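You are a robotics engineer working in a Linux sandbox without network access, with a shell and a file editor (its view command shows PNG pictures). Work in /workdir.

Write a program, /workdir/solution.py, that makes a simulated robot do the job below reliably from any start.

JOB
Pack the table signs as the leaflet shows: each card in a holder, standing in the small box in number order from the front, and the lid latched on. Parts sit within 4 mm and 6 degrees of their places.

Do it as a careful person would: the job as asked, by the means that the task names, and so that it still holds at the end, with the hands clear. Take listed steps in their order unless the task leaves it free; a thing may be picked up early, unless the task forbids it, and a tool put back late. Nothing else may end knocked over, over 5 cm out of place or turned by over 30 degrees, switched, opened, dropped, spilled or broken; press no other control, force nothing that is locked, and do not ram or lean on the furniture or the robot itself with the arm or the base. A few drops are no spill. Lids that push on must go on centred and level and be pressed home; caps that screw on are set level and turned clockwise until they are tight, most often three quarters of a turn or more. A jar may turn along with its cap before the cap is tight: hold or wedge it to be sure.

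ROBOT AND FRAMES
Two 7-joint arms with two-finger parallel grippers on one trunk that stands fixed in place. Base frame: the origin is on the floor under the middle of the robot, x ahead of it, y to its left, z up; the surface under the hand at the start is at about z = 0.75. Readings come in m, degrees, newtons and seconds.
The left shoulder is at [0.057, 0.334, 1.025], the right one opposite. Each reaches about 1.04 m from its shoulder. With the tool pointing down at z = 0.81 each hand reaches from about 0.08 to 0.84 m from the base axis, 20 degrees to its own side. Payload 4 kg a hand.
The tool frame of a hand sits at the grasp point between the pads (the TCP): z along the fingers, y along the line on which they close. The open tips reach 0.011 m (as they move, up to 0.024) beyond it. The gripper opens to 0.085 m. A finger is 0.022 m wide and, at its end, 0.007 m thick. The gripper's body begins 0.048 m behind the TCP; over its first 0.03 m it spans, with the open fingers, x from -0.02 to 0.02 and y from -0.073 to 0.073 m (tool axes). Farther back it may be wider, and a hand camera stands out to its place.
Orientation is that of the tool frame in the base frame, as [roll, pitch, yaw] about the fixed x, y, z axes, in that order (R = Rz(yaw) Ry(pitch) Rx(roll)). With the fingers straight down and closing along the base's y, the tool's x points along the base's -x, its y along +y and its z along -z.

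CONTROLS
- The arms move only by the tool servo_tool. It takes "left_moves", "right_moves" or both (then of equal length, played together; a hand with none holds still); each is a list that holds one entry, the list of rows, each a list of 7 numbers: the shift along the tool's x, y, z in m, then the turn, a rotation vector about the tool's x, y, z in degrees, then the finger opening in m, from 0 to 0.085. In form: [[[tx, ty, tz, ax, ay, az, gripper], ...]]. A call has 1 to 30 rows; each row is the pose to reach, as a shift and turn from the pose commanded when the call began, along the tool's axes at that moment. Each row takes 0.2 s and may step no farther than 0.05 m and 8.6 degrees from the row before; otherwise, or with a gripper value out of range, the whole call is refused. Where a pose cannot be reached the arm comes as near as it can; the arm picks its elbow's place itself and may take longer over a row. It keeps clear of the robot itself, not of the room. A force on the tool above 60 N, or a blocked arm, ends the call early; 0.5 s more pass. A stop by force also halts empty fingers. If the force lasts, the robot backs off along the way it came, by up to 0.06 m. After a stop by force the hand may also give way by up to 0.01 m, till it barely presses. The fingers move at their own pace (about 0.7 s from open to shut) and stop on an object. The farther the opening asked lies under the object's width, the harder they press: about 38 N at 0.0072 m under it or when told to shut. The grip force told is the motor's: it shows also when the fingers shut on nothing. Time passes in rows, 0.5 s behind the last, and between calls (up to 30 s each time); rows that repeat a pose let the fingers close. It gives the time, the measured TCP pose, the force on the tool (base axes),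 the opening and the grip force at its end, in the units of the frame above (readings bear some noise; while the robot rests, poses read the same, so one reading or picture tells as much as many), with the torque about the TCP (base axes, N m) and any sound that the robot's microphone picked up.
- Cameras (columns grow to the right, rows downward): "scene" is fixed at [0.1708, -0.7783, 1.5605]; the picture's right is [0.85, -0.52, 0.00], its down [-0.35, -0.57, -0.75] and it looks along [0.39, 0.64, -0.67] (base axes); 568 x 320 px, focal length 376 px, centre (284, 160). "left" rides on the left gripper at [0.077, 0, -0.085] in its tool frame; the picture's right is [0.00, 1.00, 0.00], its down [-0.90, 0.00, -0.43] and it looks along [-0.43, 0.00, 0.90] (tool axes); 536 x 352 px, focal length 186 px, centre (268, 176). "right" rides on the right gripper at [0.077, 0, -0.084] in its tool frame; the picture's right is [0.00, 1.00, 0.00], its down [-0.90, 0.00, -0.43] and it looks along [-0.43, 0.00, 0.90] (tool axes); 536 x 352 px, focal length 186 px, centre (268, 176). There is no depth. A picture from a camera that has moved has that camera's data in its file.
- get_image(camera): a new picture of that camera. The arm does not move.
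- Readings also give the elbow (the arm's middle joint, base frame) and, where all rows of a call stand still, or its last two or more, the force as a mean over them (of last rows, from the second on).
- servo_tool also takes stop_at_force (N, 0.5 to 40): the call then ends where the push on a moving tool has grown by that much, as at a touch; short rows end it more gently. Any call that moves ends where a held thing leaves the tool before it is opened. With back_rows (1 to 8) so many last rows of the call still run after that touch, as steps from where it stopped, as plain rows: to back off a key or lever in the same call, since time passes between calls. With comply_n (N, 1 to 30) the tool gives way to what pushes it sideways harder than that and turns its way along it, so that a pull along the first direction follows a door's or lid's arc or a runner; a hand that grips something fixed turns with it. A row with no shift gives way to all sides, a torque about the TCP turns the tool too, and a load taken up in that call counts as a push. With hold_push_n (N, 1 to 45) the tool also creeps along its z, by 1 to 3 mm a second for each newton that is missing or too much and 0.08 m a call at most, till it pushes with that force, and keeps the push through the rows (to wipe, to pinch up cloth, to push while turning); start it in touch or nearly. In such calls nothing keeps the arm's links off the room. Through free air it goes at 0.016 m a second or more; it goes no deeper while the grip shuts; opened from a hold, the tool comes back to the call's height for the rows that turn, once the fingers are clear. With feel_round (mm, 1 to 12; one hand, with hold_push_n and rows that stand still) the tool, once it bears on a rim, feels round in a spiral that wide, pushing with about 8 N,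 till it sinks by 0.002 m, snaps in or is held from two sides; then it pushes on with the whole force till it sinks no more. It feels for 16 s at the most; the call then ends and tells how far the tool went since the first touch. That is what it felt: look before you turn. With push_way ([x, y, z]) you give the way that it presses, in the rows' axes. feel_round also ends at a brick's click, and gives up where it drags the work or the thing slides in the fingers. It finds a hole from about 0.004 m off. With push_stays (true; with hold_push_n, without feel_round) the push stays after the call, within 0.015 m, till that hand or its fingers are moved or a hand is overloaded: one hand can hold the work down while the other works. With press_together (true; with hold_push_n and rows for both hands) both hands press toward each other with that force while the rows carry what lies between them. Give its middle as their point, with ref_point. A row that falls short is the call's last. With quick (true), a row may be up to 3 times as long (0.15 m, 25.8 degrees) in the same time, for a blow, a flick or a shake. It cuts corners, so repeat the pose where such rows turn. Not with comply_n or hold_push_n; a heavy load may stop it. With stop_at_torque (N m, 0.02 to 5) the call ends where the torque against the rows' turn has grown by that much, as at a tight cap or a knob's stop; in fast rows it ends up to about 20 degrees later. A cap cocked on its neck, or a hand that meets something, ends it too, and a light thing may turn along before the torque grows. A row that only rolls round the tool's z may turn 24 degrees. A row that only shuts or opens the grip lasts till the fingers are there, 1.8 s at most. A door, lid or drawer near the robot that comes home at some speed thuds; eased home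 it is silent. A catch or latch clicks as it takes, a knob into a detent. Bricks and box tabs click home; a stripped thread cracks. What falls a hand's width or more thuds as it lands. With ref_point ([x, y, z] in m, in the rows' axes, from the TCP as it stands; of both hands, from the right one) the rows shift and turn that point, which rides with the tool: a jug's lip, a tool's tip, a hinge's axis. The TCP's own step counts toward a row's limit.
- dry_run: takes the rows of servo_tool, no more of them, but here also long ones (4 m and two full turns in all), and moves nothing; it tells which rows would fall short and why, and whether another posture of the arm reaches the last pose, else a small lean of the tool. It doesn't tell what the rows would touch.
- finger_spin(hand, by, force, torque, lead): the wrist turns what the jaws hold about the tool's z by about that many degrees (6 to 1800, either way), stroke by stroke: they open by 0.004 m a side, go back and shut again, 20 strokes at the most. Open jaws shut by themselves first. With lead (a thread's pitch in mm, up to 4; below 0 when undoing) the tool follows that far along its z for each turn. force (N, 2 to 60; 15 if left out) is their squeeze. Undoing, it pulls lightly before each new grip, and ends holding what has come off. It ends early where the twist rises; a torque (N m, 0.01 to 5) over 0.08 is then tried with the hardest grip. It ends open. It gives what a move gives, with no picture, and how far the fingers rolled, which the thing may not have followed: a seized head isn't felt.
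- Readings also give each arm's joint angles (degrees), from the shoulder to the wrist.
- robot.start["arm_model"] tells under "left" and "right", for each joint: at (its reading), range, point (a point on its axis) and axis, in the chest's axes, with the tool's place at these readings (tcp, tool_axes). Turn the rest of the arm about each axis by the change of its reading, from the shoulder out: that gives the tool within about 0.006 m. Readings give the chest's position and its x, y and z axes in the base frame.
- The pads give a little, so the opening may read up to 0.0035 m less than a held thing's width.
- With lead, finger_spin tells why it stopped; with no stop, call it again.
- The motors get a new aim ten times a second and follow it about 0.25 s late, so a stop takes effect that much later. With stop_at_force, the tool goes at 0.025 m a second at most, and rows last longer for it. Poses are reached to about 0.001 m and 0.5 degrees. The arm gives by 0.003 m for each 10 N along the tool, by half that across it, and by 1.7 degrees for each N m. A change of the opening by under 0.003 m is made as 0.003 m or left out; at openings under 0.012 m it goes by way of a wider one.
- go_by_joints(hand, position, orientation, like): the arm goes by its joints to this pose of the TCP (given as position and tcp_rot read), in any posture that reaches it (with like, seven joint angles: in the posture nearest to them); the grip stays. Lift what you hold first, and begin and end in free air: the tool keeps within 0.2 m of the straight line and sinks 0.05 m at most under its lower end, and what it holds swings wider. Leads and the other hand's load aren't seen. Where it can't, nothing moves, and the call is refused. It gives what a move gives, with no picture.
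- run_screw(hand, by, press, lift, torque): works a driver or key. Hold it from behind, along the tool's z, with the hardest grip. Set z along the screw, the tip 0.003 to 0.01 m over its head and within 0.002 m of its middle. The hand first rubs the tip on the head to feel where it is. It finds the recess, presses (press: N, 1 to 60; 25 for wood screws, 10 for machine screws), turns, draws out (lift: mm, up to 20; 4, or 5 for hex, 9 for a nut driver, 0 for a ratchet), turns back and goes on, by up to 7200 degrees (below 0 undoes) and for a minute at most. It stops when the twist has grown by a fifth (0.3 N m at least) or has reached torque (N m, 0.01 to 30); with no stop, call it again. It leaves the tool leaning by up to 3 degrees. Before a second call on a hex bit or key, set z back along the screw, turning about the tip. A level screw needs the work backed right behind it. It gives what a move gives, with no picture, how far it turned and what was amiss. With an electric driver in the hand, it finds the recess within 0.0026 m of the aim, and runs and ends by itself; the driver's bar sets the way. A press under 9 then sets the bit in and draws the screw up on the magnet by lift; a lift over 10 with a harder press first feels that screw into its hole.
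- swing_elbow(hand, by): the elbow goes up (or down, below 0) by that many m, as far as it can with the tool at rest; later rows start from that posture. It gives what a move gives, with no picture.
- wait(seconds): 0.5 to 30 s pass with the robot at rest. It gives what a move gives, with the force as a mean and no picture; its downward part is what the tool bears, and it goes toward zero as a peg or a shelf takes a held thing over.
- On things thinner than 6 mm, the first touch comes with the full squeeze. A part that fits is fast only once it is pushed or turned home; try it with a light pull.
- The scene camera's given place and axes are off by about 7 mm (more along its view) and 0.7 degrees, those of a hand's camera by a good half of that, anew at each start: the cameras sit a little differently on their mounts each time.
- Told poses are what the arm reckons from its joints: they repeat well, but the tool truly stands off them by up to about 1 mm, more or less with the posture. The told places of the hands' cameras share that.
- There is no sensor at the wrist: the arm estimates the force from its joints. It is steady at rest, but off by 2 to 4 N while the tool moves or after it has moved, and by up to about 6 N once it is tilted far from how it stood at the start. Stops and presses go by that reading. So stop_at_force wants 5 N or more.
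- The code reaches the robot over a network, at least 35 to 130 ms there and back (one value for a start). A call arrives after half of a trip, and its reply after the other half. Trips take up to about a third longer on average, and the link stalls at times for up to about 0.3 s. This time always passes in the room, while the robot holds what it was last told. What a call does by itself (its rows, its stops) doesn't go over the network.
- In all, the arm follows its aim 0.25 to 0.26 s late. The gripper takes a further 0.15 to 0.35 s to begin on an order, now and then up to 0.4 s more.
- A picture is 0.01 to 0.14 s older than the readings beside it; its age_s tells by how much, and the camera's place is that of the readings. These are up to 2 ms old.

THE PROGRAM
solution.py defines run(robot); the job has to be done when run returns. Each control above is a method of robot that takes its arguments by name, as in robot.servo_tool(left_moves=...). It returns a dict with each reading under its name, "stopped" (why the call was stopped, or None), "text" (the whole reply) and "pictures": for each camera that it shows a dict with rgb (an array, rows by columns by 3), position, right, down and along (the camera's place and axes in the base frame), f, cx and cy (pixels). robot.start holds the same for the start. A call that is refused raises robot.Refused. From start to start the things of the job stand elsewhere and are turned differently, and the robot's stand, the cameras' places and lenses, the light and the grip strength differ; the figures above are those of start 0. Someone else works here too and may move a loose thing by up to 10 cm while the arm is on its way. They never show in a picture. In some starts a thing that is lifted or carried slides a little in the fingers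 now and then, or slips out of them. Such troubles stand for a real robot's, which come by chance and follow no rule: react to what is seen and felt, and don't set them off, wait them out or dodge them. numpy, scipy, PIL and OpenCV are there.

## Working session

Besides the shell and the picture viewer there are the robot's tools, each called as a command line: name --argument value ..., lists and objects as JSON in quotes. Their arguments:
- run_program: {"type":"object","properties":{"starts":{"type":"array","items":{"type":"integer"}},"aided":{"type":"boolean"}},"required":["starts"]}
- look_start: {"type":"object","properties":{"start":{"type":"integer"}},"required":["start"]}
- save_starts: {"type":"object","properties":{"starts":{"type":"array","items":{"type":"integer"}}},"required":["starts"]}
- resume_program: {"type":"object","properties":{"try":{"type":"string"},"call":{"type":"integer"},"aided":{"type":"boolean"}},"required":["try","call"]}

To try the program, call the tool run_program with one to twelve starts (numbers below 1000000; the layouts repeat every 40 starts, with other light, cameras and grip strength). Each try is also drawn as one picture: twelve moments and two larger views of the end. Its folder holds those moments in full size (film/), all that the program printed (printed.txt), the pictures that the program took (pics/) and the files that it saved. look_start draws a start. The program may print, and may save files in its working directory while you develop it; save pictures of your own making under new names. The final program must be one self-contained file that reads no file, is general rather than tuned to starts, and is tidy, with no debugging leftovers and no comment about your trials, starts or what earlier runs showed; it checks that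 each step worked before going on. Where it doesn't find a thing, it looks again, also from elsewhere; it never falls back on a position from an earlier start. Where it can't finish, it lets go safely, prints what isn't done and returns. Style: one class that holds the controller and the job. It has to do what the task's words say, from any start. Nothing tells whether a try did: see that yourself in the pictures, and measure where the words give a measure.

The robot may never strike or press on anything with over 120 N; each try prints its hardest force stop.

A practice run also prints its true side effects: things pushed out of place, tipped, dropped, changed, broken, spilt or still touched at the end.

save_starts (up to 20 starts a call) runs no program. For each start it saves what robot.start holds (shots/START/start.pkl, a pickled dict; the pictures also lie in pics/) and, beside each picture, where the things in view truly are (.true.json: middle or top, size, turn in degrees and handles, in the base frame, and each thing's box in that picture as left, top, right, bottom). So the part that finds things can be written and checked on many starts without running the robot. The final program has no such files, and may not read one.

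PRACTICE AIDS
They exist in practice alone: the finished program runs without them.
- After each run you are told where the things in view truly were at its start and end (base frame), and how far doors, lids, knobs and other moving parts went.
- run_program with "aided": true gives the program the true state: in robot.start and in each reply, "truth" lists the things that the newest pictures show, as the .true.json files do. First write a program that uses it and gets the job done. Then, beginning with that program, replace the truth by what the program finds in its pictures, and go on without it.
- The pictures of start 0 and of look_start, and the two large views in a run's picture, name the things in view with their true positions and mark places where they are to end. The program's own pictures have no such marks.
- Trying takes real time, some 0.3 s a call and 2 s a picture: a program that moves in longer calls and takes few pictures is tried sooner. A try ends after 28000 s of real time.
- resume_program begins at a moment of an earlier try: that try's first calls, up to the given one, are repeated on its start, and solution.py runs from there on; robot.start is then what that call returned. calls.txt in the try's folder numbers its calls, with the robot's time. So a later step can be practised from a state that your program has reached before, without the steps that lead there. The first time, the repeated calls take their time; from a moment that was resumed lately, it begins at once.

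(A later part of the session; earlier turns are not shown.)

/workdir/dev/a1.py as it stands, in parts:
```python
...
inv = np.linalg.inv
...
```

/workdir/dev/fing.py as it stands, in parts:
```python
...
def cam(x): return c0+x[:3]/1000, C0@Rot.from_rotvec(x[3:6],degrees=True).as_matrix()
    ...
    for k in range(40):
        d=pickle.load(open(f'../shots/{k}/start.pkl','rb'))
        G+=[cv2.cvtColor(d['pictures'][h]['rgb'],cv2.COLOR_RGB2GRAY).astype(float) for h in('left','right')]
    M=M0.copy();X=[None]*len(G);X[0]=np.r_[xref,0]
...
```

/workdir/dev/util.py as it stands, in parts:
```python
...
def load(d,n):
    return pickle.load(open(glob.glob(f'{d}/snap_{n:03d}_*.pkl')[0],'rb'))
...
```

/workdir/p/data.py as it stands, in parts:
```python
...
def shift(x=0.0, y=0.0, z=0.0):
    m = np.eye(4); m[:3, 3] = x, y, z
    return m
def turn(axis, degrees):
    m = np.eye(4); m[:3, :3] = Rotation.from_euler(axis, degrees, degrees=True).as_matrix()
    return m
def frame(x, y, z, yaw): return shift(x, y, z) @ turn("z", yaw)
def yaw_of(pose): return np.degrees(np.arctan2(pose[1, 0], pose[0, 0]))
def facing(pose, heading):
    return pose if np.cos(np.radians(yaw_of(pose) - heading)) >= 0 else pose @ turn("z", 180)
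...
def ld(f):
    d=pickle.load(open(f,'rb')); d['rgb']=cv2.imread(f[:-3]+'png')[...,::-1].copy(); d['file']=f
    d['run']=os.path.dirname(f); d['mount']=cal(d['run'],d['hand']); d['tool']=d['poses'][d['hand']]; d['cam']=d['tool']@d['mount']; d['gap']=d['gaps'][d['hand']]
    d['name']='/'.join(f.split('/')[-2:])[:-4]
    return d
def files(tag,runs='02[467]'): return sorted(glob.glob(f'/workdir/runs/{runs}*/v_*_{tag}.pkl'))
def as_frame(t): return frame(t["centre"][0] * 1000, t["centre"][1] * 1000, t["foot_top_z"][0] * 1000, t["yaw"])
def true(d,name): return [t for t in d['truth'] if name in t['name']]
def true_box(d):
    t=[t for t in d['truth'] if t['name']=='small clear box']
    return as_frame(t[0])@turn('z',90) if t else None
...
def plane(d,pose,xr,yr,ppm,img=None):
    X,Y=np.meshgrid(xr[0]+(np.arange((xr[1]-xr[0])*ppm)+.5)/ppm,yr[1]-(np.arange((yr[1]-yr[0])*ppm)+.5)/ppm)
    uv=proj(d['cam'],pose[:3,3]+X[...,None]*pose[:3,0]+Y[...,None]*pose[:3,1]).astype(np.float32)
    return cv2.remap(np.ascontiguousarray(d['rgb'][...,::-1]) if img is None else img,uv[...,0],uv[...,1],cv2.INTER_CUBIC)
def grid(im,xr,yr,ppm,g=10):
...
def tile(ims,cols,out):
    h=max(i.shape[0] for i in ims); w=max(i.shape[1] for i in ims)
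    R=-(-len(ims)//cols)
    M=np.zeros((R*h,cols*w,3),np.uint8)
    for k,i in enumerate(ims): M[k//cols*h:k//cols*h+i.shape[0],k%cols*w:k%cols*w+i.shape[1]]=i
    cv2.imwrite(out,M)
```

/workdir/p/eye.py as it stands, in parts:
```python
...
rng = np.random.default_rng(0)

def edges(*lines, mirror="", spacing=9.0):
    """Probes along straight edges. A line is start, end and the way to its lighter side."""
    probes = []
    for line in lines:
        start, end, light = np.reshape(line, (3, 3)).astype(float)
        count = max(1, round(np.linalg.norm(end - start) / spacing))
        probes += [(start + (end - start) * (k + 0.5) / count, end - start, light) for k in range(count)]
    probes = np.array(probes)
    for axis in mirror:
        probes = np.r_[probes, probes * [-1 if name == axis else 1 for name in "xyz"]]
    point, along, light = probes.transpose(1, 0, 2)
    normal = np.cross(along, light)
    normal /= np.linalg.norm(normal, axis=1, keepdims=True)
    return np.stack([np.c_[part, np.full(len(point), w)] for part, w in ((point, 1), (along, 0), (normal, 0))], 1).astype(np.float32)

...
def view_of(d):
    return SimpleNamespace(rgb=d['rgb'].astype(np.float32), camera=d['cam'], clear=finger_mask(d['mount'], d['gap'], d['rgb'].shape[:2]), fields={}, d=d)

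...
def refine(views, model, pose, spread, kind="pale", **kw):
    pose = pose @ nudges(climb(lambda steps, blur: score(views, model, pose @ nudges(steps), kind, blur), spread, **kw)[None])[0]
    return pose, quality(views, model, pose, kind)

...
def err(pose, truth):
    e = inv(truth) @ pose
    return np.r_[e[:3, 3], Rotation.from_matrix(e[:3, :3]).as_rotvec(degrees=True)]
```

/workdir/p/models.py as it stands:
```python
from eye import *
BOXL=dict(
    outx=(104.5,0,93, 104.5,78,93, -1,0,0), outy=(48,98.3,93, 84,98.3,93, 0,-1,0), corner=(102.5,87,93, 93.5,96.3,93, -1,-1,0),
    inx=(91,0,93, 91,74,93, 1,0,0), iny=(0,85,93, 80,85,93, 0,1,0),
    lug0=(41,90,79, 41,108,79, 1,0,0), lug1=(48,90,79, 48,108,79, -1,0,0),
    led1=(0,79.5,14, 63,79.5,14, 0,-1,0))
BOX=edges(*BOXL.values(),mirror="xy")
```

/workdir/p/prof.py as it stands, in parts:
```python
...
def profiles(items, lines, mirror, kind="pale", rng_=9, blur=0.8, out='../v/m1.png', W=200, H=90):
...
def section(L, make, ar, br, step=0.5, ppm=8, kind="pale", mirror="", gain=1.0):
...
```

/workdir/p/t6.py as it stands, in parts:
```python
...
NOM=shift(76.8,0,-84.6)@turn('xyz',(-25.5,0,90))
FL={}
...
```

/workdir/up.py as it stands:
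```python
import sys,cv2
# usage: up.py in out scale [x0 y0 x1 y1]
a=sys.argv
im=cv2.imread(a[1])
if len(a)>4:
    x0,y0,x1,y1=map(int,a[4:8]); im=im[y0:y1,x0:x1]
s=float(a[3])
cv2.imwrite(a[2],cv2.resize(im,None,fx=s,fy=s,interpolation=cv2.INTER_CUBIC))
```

```bash
cd /workdir/p && cat > t8.py <<'E'
from t6 import *
L=[(9.8,-46.5,8.7, 9.6,-43.3,9.0, 1,0,0)]+[(*np.round(l[:6],1),*np.round(l[6:])) for k,l in FL.items() if k not in('s0','s11')]
for l in L: print(tuple(float(x) for x in l))
FING=edges(*L,mirror='y',spacing=2.5); print(len(FING))
M,X=pickle.load(open('../dev/fing.pkl','rb'))
import fing
np.set_printoptions(precision=2)
E=[];t=time.time()
for k in range(40):
    s=pickle.load(open(f'../shots/{k}/start.pkl','rb'))
    for j,h in enumerate(('left','right')):
        c,C=fing.cam(X[1+2*k+j]);ref=np.eye(4);ref[:3,:3]=C;ref[:3,3]=c*1000
        v=SimpleNamespace(rgb=s['pictures'][h]['rgb'].astype(np.float32),camera=NOM,clear=np.ones((352,536),np.float32),fields={})
        p,q=refine([v],FING,np.eye(4),(13,13,13,0,0,0),first=20000,rounds=4)
        p,q=refine([v],FING,p@shift(z=0),(2,2,2,1.2,1.2,1.2),rounds=18,prior=0.01)
        E.append(np.r_[err(inv(p)@NOM,ref),q])
        if np.abs(E[-1][:3]).max()>1.0: print(k,h,E[-1])
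E=np.array(E);print(E.mean(0),E.std(0),E[:,6].min(),(time.time()-t)/80)
E
python t8.py
```

```text
(9.8, -46.5, 8.7, 9.6, -43.3, 9.0, 1.0, 0.0, 0.0)
(6.6, -42.7, 10.8, -5.3, -42.7, 10.9, -0.0, 1.0, 0.0)
(-10.9, -42.6, -0.1, -11.0, -42.7, -22.9, -0.0, 1.0, 0.0)
(6.7, -56.0, -22.7, 6.7, -55.9, -1.5, 1.0, -1.0, 0.0)
(6.8, -66.2, -33.0, 6.7, -61.0, -31.1, 1.0, -0.0, 1.0)
(12.0, -71.3, -59.5, 11.6, -74.2, -39.0, 1.0, -1.0, -0.0)
(-12.0, -61.9, -41.7, -11.9, -60.7, -50.7, -1.0, 1.0, 0.0)
(17.0, -33.9, -62.2, 16.8, -40.3, -54.7, 0.0, -1.0, -1.0)
(16.4, -31.8, -46.4, 16.6, -21.7, -58.2, 0.0, 1.0, 1.0)
(9.7, -14.1, -48.3, 9.7, -7.5, -48.4, 0.0, 0.0, 1.0)
(9.7, -5.8, -49.0, 9.7, -1.7, -50.1, 0.0, 0.0, 1.0)
104
[ 0.02 -0.09  0.01 -0.03 -0.    0.01  1.13] [0.17 0.15 0.07 0.1  0.09 0.04 0.06] 0.9838170409202576 0.079890775680542
```

```bash
cd /workdir/p && cat >> models.py <<'E'
FINGERS=edges((9.8, -46.5, 8.7, 9.6, -43.3, 9.0, 1, 0, 0), (6.6, -42.7, 10.8, -5.3, -42.7, 10.9, 0, 1, 0), (-10.9, -42.6, -0.1, -11.0, -42.7, -22.9, 0, 1, 0),
(6.7, -56.0, -22.7, 6.7, -55.9, -1.5, 1, -1, 0), (6.8, -66.2, -33.0, 6.7, -61.0, -31.1, 1, 0, 1), (12.0, -71.3, -59.5, 11.6, -74.2, -39.0, 1, -1, 0),
(-12.0, -61.9, -41.7, -11.9, -60.7, -50.7, -1, 1, 0), (17.0, -33.9, -62.2, 16.8, -40.3, -54.7, 0, -1, -1), (16.4, -31.8, -46.4, 16.6, -21.7, -58.2, 0, 1, 1),
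(9.7, -14.1, -48.3, 9.7, -7.5, -48.4, 0, 0, 1), (9.7, -5.8, -49.0, 9.7, -1.7, -50.1, 0, 0, 1), mirror='y', spacing=2.5)
def table_holders(d): return [as_frame(t) for t in true(d,'holder') if t['foot_top_z'][0]==0.75 and t['tilt']==0]
E
cat > t4.py <<'E'
from models import *
from prof import *
L=[];ims=[]
for tag in 'holder around'.split():
    fs=files(tag);fs=fs[::max(1,len(fs)//30)]
    for d in map(ld,fs):
        v=view_of(d); L+=[(v,h) for h in table_holders(d)]
print(len(L))
ims=[section(L,lambda a,b:(0,a,b,70,a,b,0,-1,0),(-5,35),(-10,75),mirror='xy'),
section(L,lambda a,b:(0,a,b,70,a,b,0,0,-1),(-5,35),(-10,75),mirror='xy'),
section(L,lambda a,b:(a,5,b,a,17,b,-1,0,0),(55,95),(-10,75),mirror='xy'),
section(L,lambda a,b:(a,0,b,a,3,b,-1,0,0),(55,95),(-10,75),mirror='xy'),
section(L,lambda a,b:(a,b,15,a,b,55,-1,0,0),(55,95),(-20,20),mirror='xy')]
tile(ims,5,'../v/m1.png')
E
python t4.py; cd ..; D=runs/027_start42; python up.py $D/v_011_around.png v/m2.png 4 200 40 536 300
```

```text
169
[(0.85, 18.5, 3.5), (0.46, 4.5, 62.0), (-0.46, -4.5, 62.0), (0.42, -2.5, 62.0), (-0.42, 2.5, 62.0), (0.26, -4.0, 6.5), (-0.26, 4.0, 6.5)]
[(0.4, 17.0, 6.0), (0.38, -3.5, 64.0), (0.38, 3.5, 64.0), (0.29, 15.5, 27.5), (0.29, 16.5, 21.0), (0.28, 20.0, -9.0), (-0.28, -3.5, 61.0), (-0.28, 3.5, 61.0)]
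[(0.89, 74.0, 4.5)]
[(0.67, 74.0, 4.5), (0.63, 74.5, 63.0), (0.31, 74.0, 36.0), (0.3, 74.0, 43.5), (0.3, 74.0, 29.5)]
[(0.4, 74.5, 0.0)]
```

View /workdir/v/m1.png

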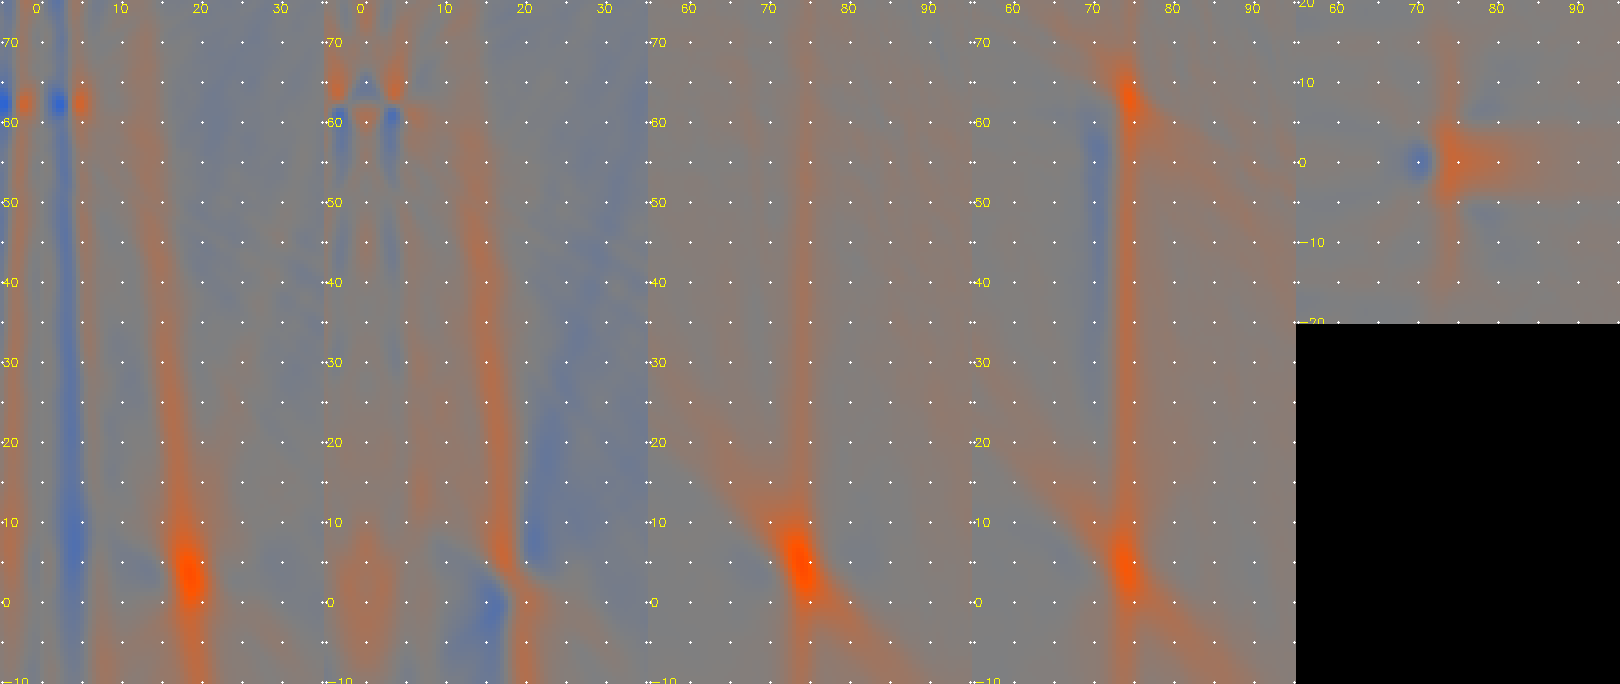

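View /workdir/v/m2.png

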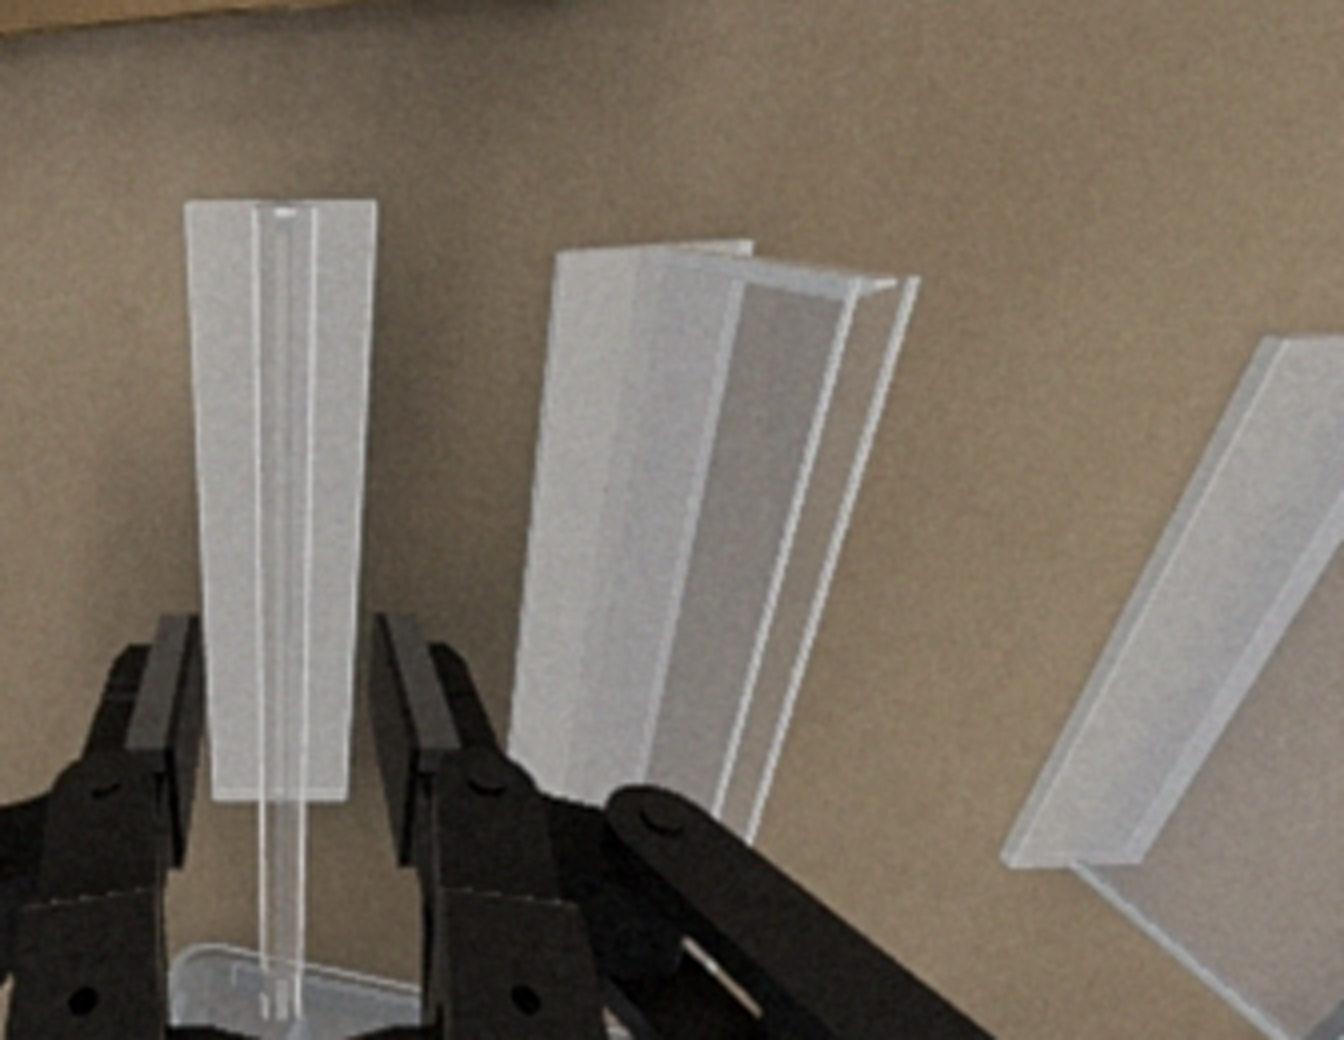

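```bash
cd /workdir/p && sed -i 's/spacing=9.0/spacing=15.0/; s|count = max(1, round(np.linalg.norm(end - start) / spacing))|count = 3 + int(np.linalg.norm(end - start) / spacing)|' eye.py && sed -i 's/spacing=2.5/spacing=4/' models.py && cat >> models.py <<'E'
HOLDL=dict(side=(0,18.3,4, 73,18.3,4, 0,-1,0), end=(74,0,4.5, 74,17,4.5, -1,0,0), lipo=(0,4.5,62, 73,4.5,62, 0,-1,0), lipi=(0,2.5,62, 73,2.5,62, 0,1,0),
  up=(74.3,0,10, 74.3,0,58, -1,0,0), top=(74.5,0,62, 74.5,3.5,62, -1,0,0))
HOLDER=edges(*HOLDL.values(),mirror='xy')
def stats(tag,E,t=None):
    E=np.array(E);np.set_printoptions(precision=2)
    print(f'{tag:9s}',len(E),'mean',E.mean(0),'sd',E.std(0),'max',np.abs(E[:,:-1]).max(0),'minq %.2f'%E[:,-1].min())
E
cat > t9.py <<'E'
from models import *
for tag in 'survey holder around'.split():
    E=[]
    for f in files(tag):
        d=ld(f);v=view_of(d);H=table_holders(d)
        if tag!='survey': H=sorted(H,key=lambda h:np.linalg.norm(h[:2,3]-d['tool'][:2,3]))[:1]
        for T in H:
            T=facing(T,yaw_of(d['tool'])+180 if tag!='survey' else 90)
            p,q=refine([v],HOLDER,T@frame(*rng.uniform(-5,5,2),0,rng.uniform(-3,3)),(12,12,0,0,0,6))
            E.append(np.r_[err(p,T)[[0,1,5]],q])
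            if tag!='survey' and (np.abs(E[-1][:3]).max()>2.5 or q<0.5): print('   ',d['name'],E[-1])
    stats(tag,E)
for tag in 'held over low'.split():
    E=[]
    for f in files(tag):
        d=ld(f);v=view_of(d)
        if d['hand'] not in d['held']: continue
        G=d['tool']@d['held'][d['hand']][1]
        t=min(true(d,'holder'),key=lambda t:np.linalg.norm(np.multiply(t['centre'],1000)-G[:3,3]))
        if np.linalg.norm(np.multiply(t['centre'],1000)-(G@shift(z=31))[:3,3])>20: continue
        p,q=refine([v],HOLDER,G,(8,1.5,12,0,6,0))
        e=G[:3,:3].T@((p@shift(z=31))[:3,3]-np.multiply(t['centre'],1000))
        E.append(np.r_[e,np.degrees(np.arccos(p[2,2]))-t['tilt'],q])
        if abs(e[0])>2 or q<0.45: print('   ',d['name'],E[-1],err(p,G))
    stats(tag,E)
E
python t9.py
```

```text
survey    172 mean [ 0.16  0.63 -0.14  0.54] sd [1.55 1.29 0.94 0.09] max [8.59 5.62 6.34] minq 0.35
holder    79 mean [ 0.35  0.07 -0.03  0.79] sd [0.66 0.74 0.32 0.08] max [2.2  2.35 0.62] minq 0.58
around    70 mean [ 0.36 -0.03 -0.02  0.8 ] sd [0.66 0.66 0.35 0.06] max [1.92 2.27 0.7 ] minq 0.62
    024_start22/v_018_held [-3.48  0.5  -1.4   7.19  0.68] [ 0.1   0.2  -1.26  0.   -7.19  0.  ]
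    026_start51/v_018_held [ 3.37 -0.33 -1.66  0.65  0.68] [ 2.08 -0.43 -1.37 -0.    4.04  0.  ]
    026_start54/v_012_held [ 2.47  1.24 -1.64  3.47  0.62] [ 0.34 -0.13 -1.39  0.    3.47 -0.  ]
    026_start54/v_018_held [ 2.94  1.17 -2.77  0.91  0.73] [ 2.13  0.05 -2.76 -0.    0.91  0.  ]
    026_start59/v_012_held [ 2.6  -1.35 -1.87  1.01  0.69] [ 0.75 -0.88 -0.97 -0.    3.48 -0.  ]
    027_start47/v_018_held [ 3.06 -0.09 -0.19  4.32  0.59] [ 0.6   0.13 -1.01  0.    4.49 -0.  ]
held      73 mean [-0.11  0.16 -0.91  0.74  0.69] sd [1.12 0.61 1.69 1.25 0.05] max [3.48 1.59 6.28 7.19] minq 0.57
    024_start22/v_019_over [ 2.18 -0.09  3.29  4.65  0.56] [ 0.14  0.2   3.89 -0.    4.85 -0.  ]
    024_start22/v_025_over [ 4.76 -0.18 -4.14  4.94  0.51] [ 0.95 -0.21 -3.34 -0.    6.09  0.  ]
    026_start43/v_025_over [ 9.29 -0.72 -5.63  3.09  0.51] [10.99  0.38 -6.15 -0.   -3.21  0.  ]
    026_start51/v_013_over [ 2.48  0.6  -2.6   0.4   0.64] [-0.28  0.34 -2.67  0.    2.19 -0.  ]
    026_start51/v_031_over [ 4.66  0.18 -2.72  5.2   0.44] [ 1.74 -0.12 -1.74  0.    5.11 -0.  ]
    026_start54/v_007_over [ 2.75  0.45 -0.23  0.52  0.65] [ 0.4   1.07 -0.94 -0.    3.79 -0.  ]
    026_start54/v_013_over [ 4.56  1.22 -1.46  0.98  0.67] [ 1.39 -0.03 -1.5  -0.    4.55 -0.  ]
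    026_start54/v_019_over [ 2.5   0.63 -2.04  1.18  0.56] [ 2.41  0.05 -1.98 -0.    1.48 -0.  ]
    026_start54/v_025_over [ 4.2  -0.16 -7.02  2.54  0.67] [ 1.85  0.3  -6.57 -0.    2.62  0.  ]
    026_start54/v_031_over [ 2.54  0.57 -1.05  1.39  0.48] [ 0.44  0.59 -2.56  0.    1.49 -0.  ]
    027_start40/v_007_over [ 2.94  0.1  -0.71 -0.19  0.55] [ 1.    0.32 -0.46 -0.    2.83 -0.  ]
    027_start40/v_019_over [2.68 0.46 0.04 2.4  0.59] [ 1.65 -0.42 -0.43  0.    2.49 -0.  ]
    027_start42/v_025_over [ 4.71  0.19 -5.93  2.94  0.5 ] [ 3.22  0.04 -5.7  -0.    4.03 -0.  ]
    027_start44/v_029_over [ 4.55 -0.07 -3.68  1.83  0.56] [  3.74   0.29 -10.95   0.    -1.73   0.  ]
    027_start47/v_013_over [ 2.07  0.51 -1.08  0.45  0.59] [-0.    0.94 -1.2  -0.    3.5  -0.  ]
    027_start47/v_019_over [ 3.66  0.55 -2.24  4.83  0.52] [ 0.8   0.15 -0.22  0.    5.13 -0.  ]
    027_start48/v_019_over [2.52 0.5  4.02 1.48 0.6 ] [ 3.68  0.32  3.73  0.   -1.27 -0.  ]
    027_start49/v_025_over [4.02 0.79 1.71 5.74 0.61] [-0.09  0.74  2.73 -0.    5.73  0.  ]
    027_start50/v_019_over [2.84 0.26 5.02 4.54 0.56] [-0.06  0.07  5.82  0.    4.84 -0.  ]
    027_start52/v_025_over [ 2.87  0.69 -7.41  2.38  0.5 ] [  0.86  -0.79 -10.27   0.     2.25   0.  ]
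    027_start53/v_025_over [  2.28   0.57 -12.05   2.27   0.53] [  3.51   0.09 -15.38   0.    -2.52   0.  ]
    027_start55/v_013_over [ 3.45  0.73 -5.31  0.73  0.66] [ 1.19  0.12 -4.79  0.    3.73  0.  ]
    027_start55/v_025_over [ 2.27  0.7  -3.5   2.41  0.58] [ 0.86  0.61 -3.83 -0.    1.89  0.  ]
over      73 mean [ 1.21  0.23 -1.61  1.08  0.6 ] sd [1.92 0.56 2.86 1.49 0.06] max [ 9.29  1.65 12.05  5.74] minq 0.44
    024_start22/v_020_low [ 4.24  0.11 -1.32  0.85  0.51] [ 3.42  0.1  -1.21  0.    0.82 -0.  ]
    024_start22/v_026_low [ 3.09  0.18 -1.97  0.35  0.56] [ 4.18 -0.31 -2.06 -0.    0.27 -0.  ]
    026_start41/v_008_low [ 2.71  0.24 -3.35  0.06  0.65] [ 4.1   0.19 -2.97 -0.   -1.81 -0.  ]
    026_start41/v_014_low [ 3.34  1.05 -5.9  -0.08  0.62] [ 4.04  0.62 -5.64  0.   -1.95 -0.  ]
    026_start43/v_008_low [ 3.69 -0.02 -2.84  0.12  0.62] [ 4.59  0.14 -2.49  0.   -0.56 -0.  ]
    026_start43/v_014_low [ 3.76  0.37 -4.2   0.11  0.63] [ 5.37  0.14 -3.3  -0.   -0.65  0.  ]
    026_start43/v_026_low [ 4.79 -0.24 -2.65  0.45  0.53] [ 5.03  0.23 -1.95  0.   -0.66 -0.  ]
    026_start54/v_008_low [ 2.67 -0.03 -2.32  0.69  0.63] [ 0.64  0.68 -2.66 -0.    3.74  0.  ]
    026_start54/v_014_low [ 3.05  1.21 -2.48  0.56  0.53] [ 1.26  0.21 -1.55  0.    3.58 -0.  ]
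    026_start54/v_020_low [ 2.88  0.35 -3.22  1.03  0.63] [ 1.63 -0.09 -2.54 -0.    0.89  0.  ]
    026_start54/v_026_low [ 3.42 -0.56 -7.33  2.42  0.72] [ 2.78  0.26 -7.02 -0.    2.6   0.  ]
    026_start71/v_008_low [ 5.4  -0.34 -2.39  0.35  0.68] [ 4.53  0.1  -2.54 -0.    2.16  0.  ]
    026_start71/v_014_low [ 6.54  0.4  -1.32 -0.14  0.58] [ 5.77  0.17 -1.01 -0.    1.58  0.  ]
    026_start71/v_026_low [ 2.22  0.45 -9.98  3.44  0.51] [ 4.19 -0.19 -8.42 -0.   -3.44  0.  ]
    027_start42/v_014_low [ 4.78  0.9  -4.15 -0.05  0.57] [ 5.38 -0.16 -9.66 -0.   -1.47  0.  ]
    027_start42/v_020_low [ 2.51  0.01 -4.93  4.43  0.61] [ 5.22  0.06 -5.32  0.   -4.53  0.  ]
    027_start42/v_026_low [ 2.54  0.17 -7.11  1.44  0.58] [ 3.71  0.03 -6.59  0.   -2.35  0.  ]
    027_start44/v_036_low [ 5.84 -0.5  -1.29  2.34  0.49] [ 5.12  0.   -1.26 -0.    2.14  0.  ]
    027_start45/v_008_low [ 3.71  0.61 -2.96  0.06  0.66] [ 4.74 -0.58 -2.26 -0.   -1.04 -0.  ]
    027_start45/v_020_low [ 2.41  0.77 -6.11  3.31  0.48] [ 3.53  1.09 -4.99  0.   -3.21  0.  ]
    027_start46/v_013_low [ 3.39 -1.58 -5.05  0.32  0.61] [ 4.36 -0.52 -5.17  0.   -1.95  0.  ]
    027_start46/v_019_low [ 3.36 -0.52 -5.14  0.27  0.64] [ 4.71 -0.22 -5.01 -0.   -2.3   0.  ]
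    027_start47/v_014_low [ 4.27  0.57 -1.57 -0.07  0.64] [ 4.94  1.23 -1.   -0.   -1.08  0.  ]
    027_start47/v_020_low [ 4.96 -1.06  1.87  2.55  0.51] [ 4.03  0.18  1.12  0.    2.54 -0.  ]
    027_start48/v_014_low [ 4.57  1.23 -2.57  0.17  0.55] [ 5.18  0.67 -2.82  0.   -2.04 -0.  ]
    027_start48/v_020_low [3.51 0.15 8.04 5.46 0.64] [ 5.57 -0.13  8.58 -0.   -5.36  0.  ]
    027_start49/v_008_low [ 2.86  0.49 -6.7   0.27  0.62] [ 4.63 -0.01 -7.17 -0.   -1.24 -0.  ]
    027_start49/v_014_low [ 3.75  0.69 -1.4   0.05  0.69] [ 5.    0.32 -0.75  0.   -0.99  0.  ]
    027_start49/v_026_low [4.26 0.11 0.08 1.32 0.53] [ 4.22  0.49 -5.71  0.    1.3   0.  ]
    027_start50/v_020_low [4.56 0.18 0.94 0.08 0.45] [ 3.97 -0.07  0.15  0.    0.28 -0.  ]
    027_start52/v_014_low [ 3.72  0.43 -2.1  -0.09  0.62] [ 4.72  0.64 -2.19  0.    0.51 -0.  ]
    027_start52/v_026_low [ 2.32 -0.53 -7.34  1.76  0.56] [ 1.88 -0.82 -7.23  0.    1.62 -0.  ]
    027_start53/v_008_low [ 3.42  1.34 -7.25  0.43  0.64] [ 4.84 -0.18 -7.41  0.   -2.8  -0.  ]
    027_start53/v_014_low [3.86 0.67 3.88 0.21 0.6 ] [ 4.66 -0.08  4.94 -0.   -3.23  0.  ]
    027_start53/v_026_low [ 3.37  1.19 -7.06  2.69  0.63] [ 5.14  0.2  -7.12 -0.   -2.93 -0.  ]
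low       73 mean [ 1.89  0.07 -2.33  0.95  0.6 ] sd [1.99 0.59 2.95 1.26 0.06] max [6.54 1.58 9.98 5.46] minq 0.45
```

```bash
cd /workdir/p && cat >> models.py <<'E'
HOLDER2=edges(*[HOLDL[k] for k in ('side','end','lipo','lipi')],mirror='xy')
E
cat > t9.py <<'E'
from models import *
for tag in 'held over low'.split():
    E=[];T=[]
    for f in files(tag):
        d=ld(f);v=view_of(d)
        if d['hand'] not in d['held']: continue
        G=d['tool']@d['held'][d['hand']][1]
        t=min(true(d,'holder'),key=lambda t:np.linalg.norm(np.multiply(t['centre'],1000)-G[:3,3]))
        if np.linalg.norm(np.multiply(t['centre'],1000)-(G@shift(z=31))[:3,3])>20: continue
        p,q=refine([v],HOLDER2,G@shift(z=-3),(4,1.5,10,0,0,0),prior=0.01)
        e=G[:3,:3].T@((p@shift(z=31))[:3,3]-np.multiply(t['centre'],1000))
        E.append(np.r_[e,q]); T.append(np.r_[G[:3,:3].T@(np.multiply(t['centre'],1000)-(G@shift(z=31))[:3,3]),t['tilt']-np.degrees(np.arccos(min(1,G[2,2]))),0])
        if tag!='low' and (abs(e[0])>2 or q<0.45 or abs(e[2])>4): print('   ',d['name'],E[-1],err(p,G)[:3],T[-1])
    stats(tag,E); stats('truth-G',T)
E
python t9.py
```

```text
    026_start51/v_024_held [-1.7 -0.8 -5.6  0.6] [-1.9  1.1 -5.6] [-0.2  1.9 -0.  -0.   0. ]
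    026_start51/v_030_held [ 0.6 -0.4 -4.1  0.6] [ 1.6 -0.2 -4.6] [ 1.   0.3 -0.5 -0.1  0. ]
    026_start54/v_018_held [ 2.9  1.2 -3.   0.7] [ 2.6  0.1 -3. ] [-0.3 -1.1 -0.  -0.   0. ]
    026_start71/v_018_held [-0.4  0.1 -5.   0.7] [-0.7  0.5 -4.8] [-0.2  0.5  0.2 -0.1  0. ]
    027_start53/v_024_held [-0.2  1.3 -4.7  0.7] [-0.2  0.1 -4.7] [ 0.  -1.2 -0.  -0.   0. ]
    027_start55/v_012_held [ 1.2 -0.5 -4.2  0.7] [ 0.7 -0.1 -4.5] [-0.5  0.4 -0.3  0.5  0. ]
held      73 mean [-0.41  0.16 -1.47  0.7 ] sd [0.68 0.61 1.52 0.04] max [2.9  1.57 5.57] minq 0.61
truth-G   73 mean [ 0.07 -0.05  0.22 -0.1   0.  ] sd [0.49 0.66 0.49 0.25 0.  ] max [1.1  2.12 1.61 0.81] minq 0.00
    026_start51/v_025_over [-0.33 -1.69 -4.31  0.64] [-1.8   0.85 -6.15] [-1.47  2.55 -1.84  0.65  0.  ]
    026_start51/v_031_over [ 0.76  0.25 -4.98  0.48] [ 0.6  -0.05 -4.12] [-0.16 -0.3   0.85 -0.15  0.  ]
    026_start54/v_025_over [ 2.93 -0.1  -7.4   0.67] [ 2.01  0.36 -6.98] [-0.93  0.45  0.41 -0.21  0.  ]
    026_start71/v_019_over [ 0.2   0.2  -4.61  0.54] [ 0.29  0.43 -4.49] [ 0.09  0.23  0.11 -0.2   0.  ]
    027_start44/v_029_over [ 5.64 -0.07 -2.25  0.6 ] [ 3.89  0.29 -9.54] [-1.75  0.36 -7.29 -0.1   0.  ]
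    027_start44/v_035_over [ 1.12  0.34 -7.25  0.56] [ 0.1   0.38 -7.85] [-1.02  0.04 -0.59 -0.22  0.  ]
    027_start47/v_025_over [ 0.23  0.4  -4.09  0.5 ] [ 0.02  0.07 -3.4 ] [-0.21 -0.33  0.69 -0.26  0.  ]
    027_start48/v_019_over [3.09 0.44 3.99 0.52] [3.57 0.26 3.68] [ 0.48 -0.18 -0.3  -0.28  0.  ]
    027_start49/v_025_over [ 1.12  0.68 -6.69  0.55] [ 0.11  0.62 -5.83] [-1.02 -0.05  0.86 -0.15  0.  ]
    027_start52/v_007_over [ 0.07  0.89 -5.44  0.63] [-0.41  0.24 -4.35] [-0.48 -0.65  1.09 -0.    0.  ]
    027_start52/v_025_over [ 1.98  0.94 -7.55  0.42] [  1.19  -0.54 -10.44] [-0.79 -1.48 -2.89 -0.23  0.  ]
    027_start53/v_019_over [ 3.24  0.07 -7.28  0.65] [ 2.6  -0.78 -7.88] [-0.63 -0.85 -0.6  -0.22  0.  ]
    027_start53/v_025_over [ 3.45  0.68 -8.82  0.53] [  3.32   0.2  -12.18] [-0.13 -0.48 -3.36 -0.27  0.  ]
    027_start55/v_013_over [ 0.78  0.65 -4.99  0.68] [ 0.53  0.03 -4.54] [-0.25 -0.61  0.45 -0.08  0.  ]
    027_start55/v_025_over [ 1.13  0.56 -4.95  0.58] [ 0.74  0.48 -5.29] [-0.39 -0.08 -0.34 -0.58  0.  ]
over      73 mean [ 0.27  0.23 -2.32  0.61] sd [1.18 0.56 2.26 0.07] max [5.64 1.69 8.82] minq 0.42
truth-G   73 mean [-0.32 -0.07 -0.37 -0.04  0.  ] sd [0.55 0.68 1.42 0.26 0.  ] max [1.75 2.55 7.29 0.83] minq 0.00
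low       73 mean [ 1.05  0.07 -2.3   0.62] sd [2.17 0.59 1.7  0.06] max [6.01 1.47 6.06] minq 0.44
truth-G   73 mean [ 0.18  0.06 -0.14 -0.06  0.  ] sd [0.51 0.67 1.37 0.21 0.  ] max [1.27 2.32 6.   0.88] minq 0.00
```

```bash
cd /workdir/p && cat > t10.py <<'E'
from models import *
from prof import *
items={}
for tag in 'placed full carded cardover cardlow'.split():
    E=[];E6=[];items[tag]=[]
    fs=files(tag);fs=fs[::max(1,len(fs)//20)]
    for f in fs:
        d=ld(f);v=view_of(d);B=true_box(d)
        b,qb=refine([v],BOX,B,(4,4,3,1,1,2),prior=0.01)
        for t in true(d,'holder'):
            if t['foot_top_z'][0]!=0.754: continue
            rel=inv(B)@as_frame(t); bay=min((-61.5,-20.5,20.5,61.5),key=lambda x:abs(x-rel[0,3]))
            rel=facing(rel,90); G=b@shift(bay,0,4)@turn('z',90)
            if tag in('carded','cardover','cardlow') and any(abs((inv(B)@as_frame(c))[0,3]-bay)<8 and c['foot_top_z'][0]<0.76 and abs((inv(B)@as_frame(c))[1,3])<20 for c in true(d,'table card')): continue
            p,q=refine([v],HOLDER,G,(4,3,0,0,0,1.5))
            E.append(np.r_[err(inv(b)@p,rel)[[0,1,5]],q]); items[tag].append((v,p))
            p,q=refine([v],HOLDER,G,(6,6,6,12,5,3),first=4000,prior=0.01)
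            E6.append(np.r_[err(inv(b)@p,rel),q])
    stats(tag,E);stats('  6dof',E6)
profiles(items,HOLDL,'xy',rng_=6)
E
python t10.py
```

```text
placed    58 mean [ 0.19 -0.02 -0.07  0.45] sd [1.   0.45 0.39 0.05] max [4.8  0.89 1.07] minq 0.32
  6dof    58 mean [-0.15  0.64 -0.58  1.2  -0.78 -0.25  0.51] sd [1.5  1.46 3.33 3.41 2.46 0.73 0.05] max [ 4.15  4.24  7.61 13.17  7.48  2.25] minq 0.39
full      66 mean [-0.11 -0.14 -0.02  0.46] sd [1.12 0.48 0.4  0.06] max [6.59 1.26 0.88] minq 0.30
  6dof    66 mean [ 0.52  0.1  -0.89 -0.5  -0.22  0.06  0.5 ] sd [1.31 1.25 3.12 5.76 2.41 0.7  0.06] max [ 4.24  6.08  8.87 21.23  7.07  1.77] minq 0.40
carded    50 mean [ 0.05 -0.17  0.03  0.45] sd [1.19 0.45 0.39 0.07] max [7.44 0.95 0.86] minq 0.29
  6dof    50 mean [ 0.31 -0.22  0.03 -1.09 -0.06  0.19  0.49] sd [1.5  1.   3.34 5.21 2.52 0.6  0.07] max [ 4.53  2.85  8.48 20.1   7.37  1.88] minq 0.37
cardover  52 mean [-0.85 -0.45 -0.01  0.46] sd [2.72 1.24 0.72 0.09] max [7.54 3.6  2.37] minq 0.19
  6dof    52 mean [-1.25 -0.1  -0.63  0.66  1.85 -0.16  0.52] sd [3.25 1.24 2.55 6.35 2.96 0.96 0.07] max [ 7.25  3.26  7.09 15.65  6.58  2.1 ] minq 0.35
cardlow   80 mean [-0.59 -0.37 -0.    0.49] sd [2.12 0.87 0.67 0.12] max [6.19 4.72 3.68] minq 0.20
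  6dof    80 mean [-1.51 -0.3  -1.1   0.04  2.15 -0.2   0.57] sd [3.24 1.11 3.12 6.01 3.17 0.84 0.1 ] max [ 7.79  4.54  8.26 16.15  6.96  2.18] minq 0.37
```

View /workdir/v/m1.png

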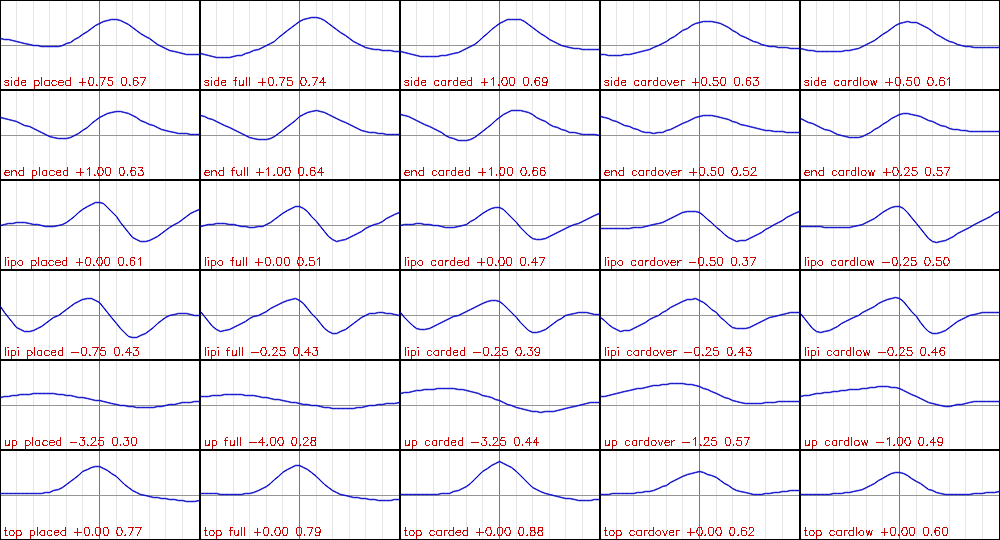

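```bash
cd /workdir/p && cat > t11.py <<'E'
from models import *
from collections import defaultdict
C=defaultdict(list);ims=defaultdict(list)
for f in files('card'):
    d=ld(f);h='left' if d['hand']=='right' else 'right'
    if h not in d['held']: continue
    name,held=d['held'][h];G=d['poses'][h]@held;t=true(d,name)
    if not t: continue
    c=np.multiply(t[0]['centre'],1000);e=G[:3,:3].T@(c-(G@shift(z=35))[:3,3])
    if np.linalg.norm(e)>20: continue
    G=G@shift(*e)
    if (inv(G)@d['cam'])[1,3]>0: G=G@turn('z',180)
    im=plane(d,G@turn('x',90),(-80,80),(-10,80),4);ims[name].append(im)
    px=lambda x0,x1,z0,z1:np.median(im[int((80-z1)*4):int((80-z0)*4),int((x0+80)*4):int((x1+80)*4)].reshape(-1,3),0)[::-1]
    C[name].append(px(55,66,58,67));C['white'].append(px(-10,60,8,16));C['table'].append(np.median(d['rgb'][150:190,230:300].reshape(-1,3),0))
np.set_printoptions(precision=2)
for k,L in C.items():
    l=np.log(np.array(L)+15);ch=np.c_[l[:,0]-l[:,1],l[:,2]-l[:,1]]
    print(f'{k:13s}',len(L),np.min(L,0),np.max(L,0),'r-g,b-g',ch.mean(0),ch.min(0),ch.max(0))
tile([grid(np.mean(v,0).astype(np.uint8),(-80,80),(-10,80),4) for v in ims.values()],2,'../v/m1.png')
E
python t11.py
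```

```text
red table     17 [63. 15. 13.] [129.  33.  29.] r-g,b-g [ 1.03 -0.12] [ 0.96 -0.21] [ 1.12 -0.06]
white         67 [80. 84. 88.] [172. 169. 177.] r-g,b-g [ 0.01 -0.  ] [-0.04 -0.07] [0.07 0.06]
table         67 [99. 86. 68.] [161. 143. 123.] r-g,b-g [ 0.1  -0.16] [-0.06 -0.24] [ 0.17 -0.11]
yellow table  16 [79. 70. 10.] [166. 144.  29.] r-g,b-g [ 0.16 -1.31] [ 0.1  -1.41] [ 0.22 -1.22]
green table   14 [17. 20. 14.] [ 39. 103.  52.] r-g,b-g [-0.63 -0.55] [-0.78 -0.69] [ 0.03 -0.09]
blue table    20 [12. 12. 12.] [ 32.  61. 131.] r-g,b-g [-0.41  0.5 ] [-0.57  0.  ] [0.   0.65]
```

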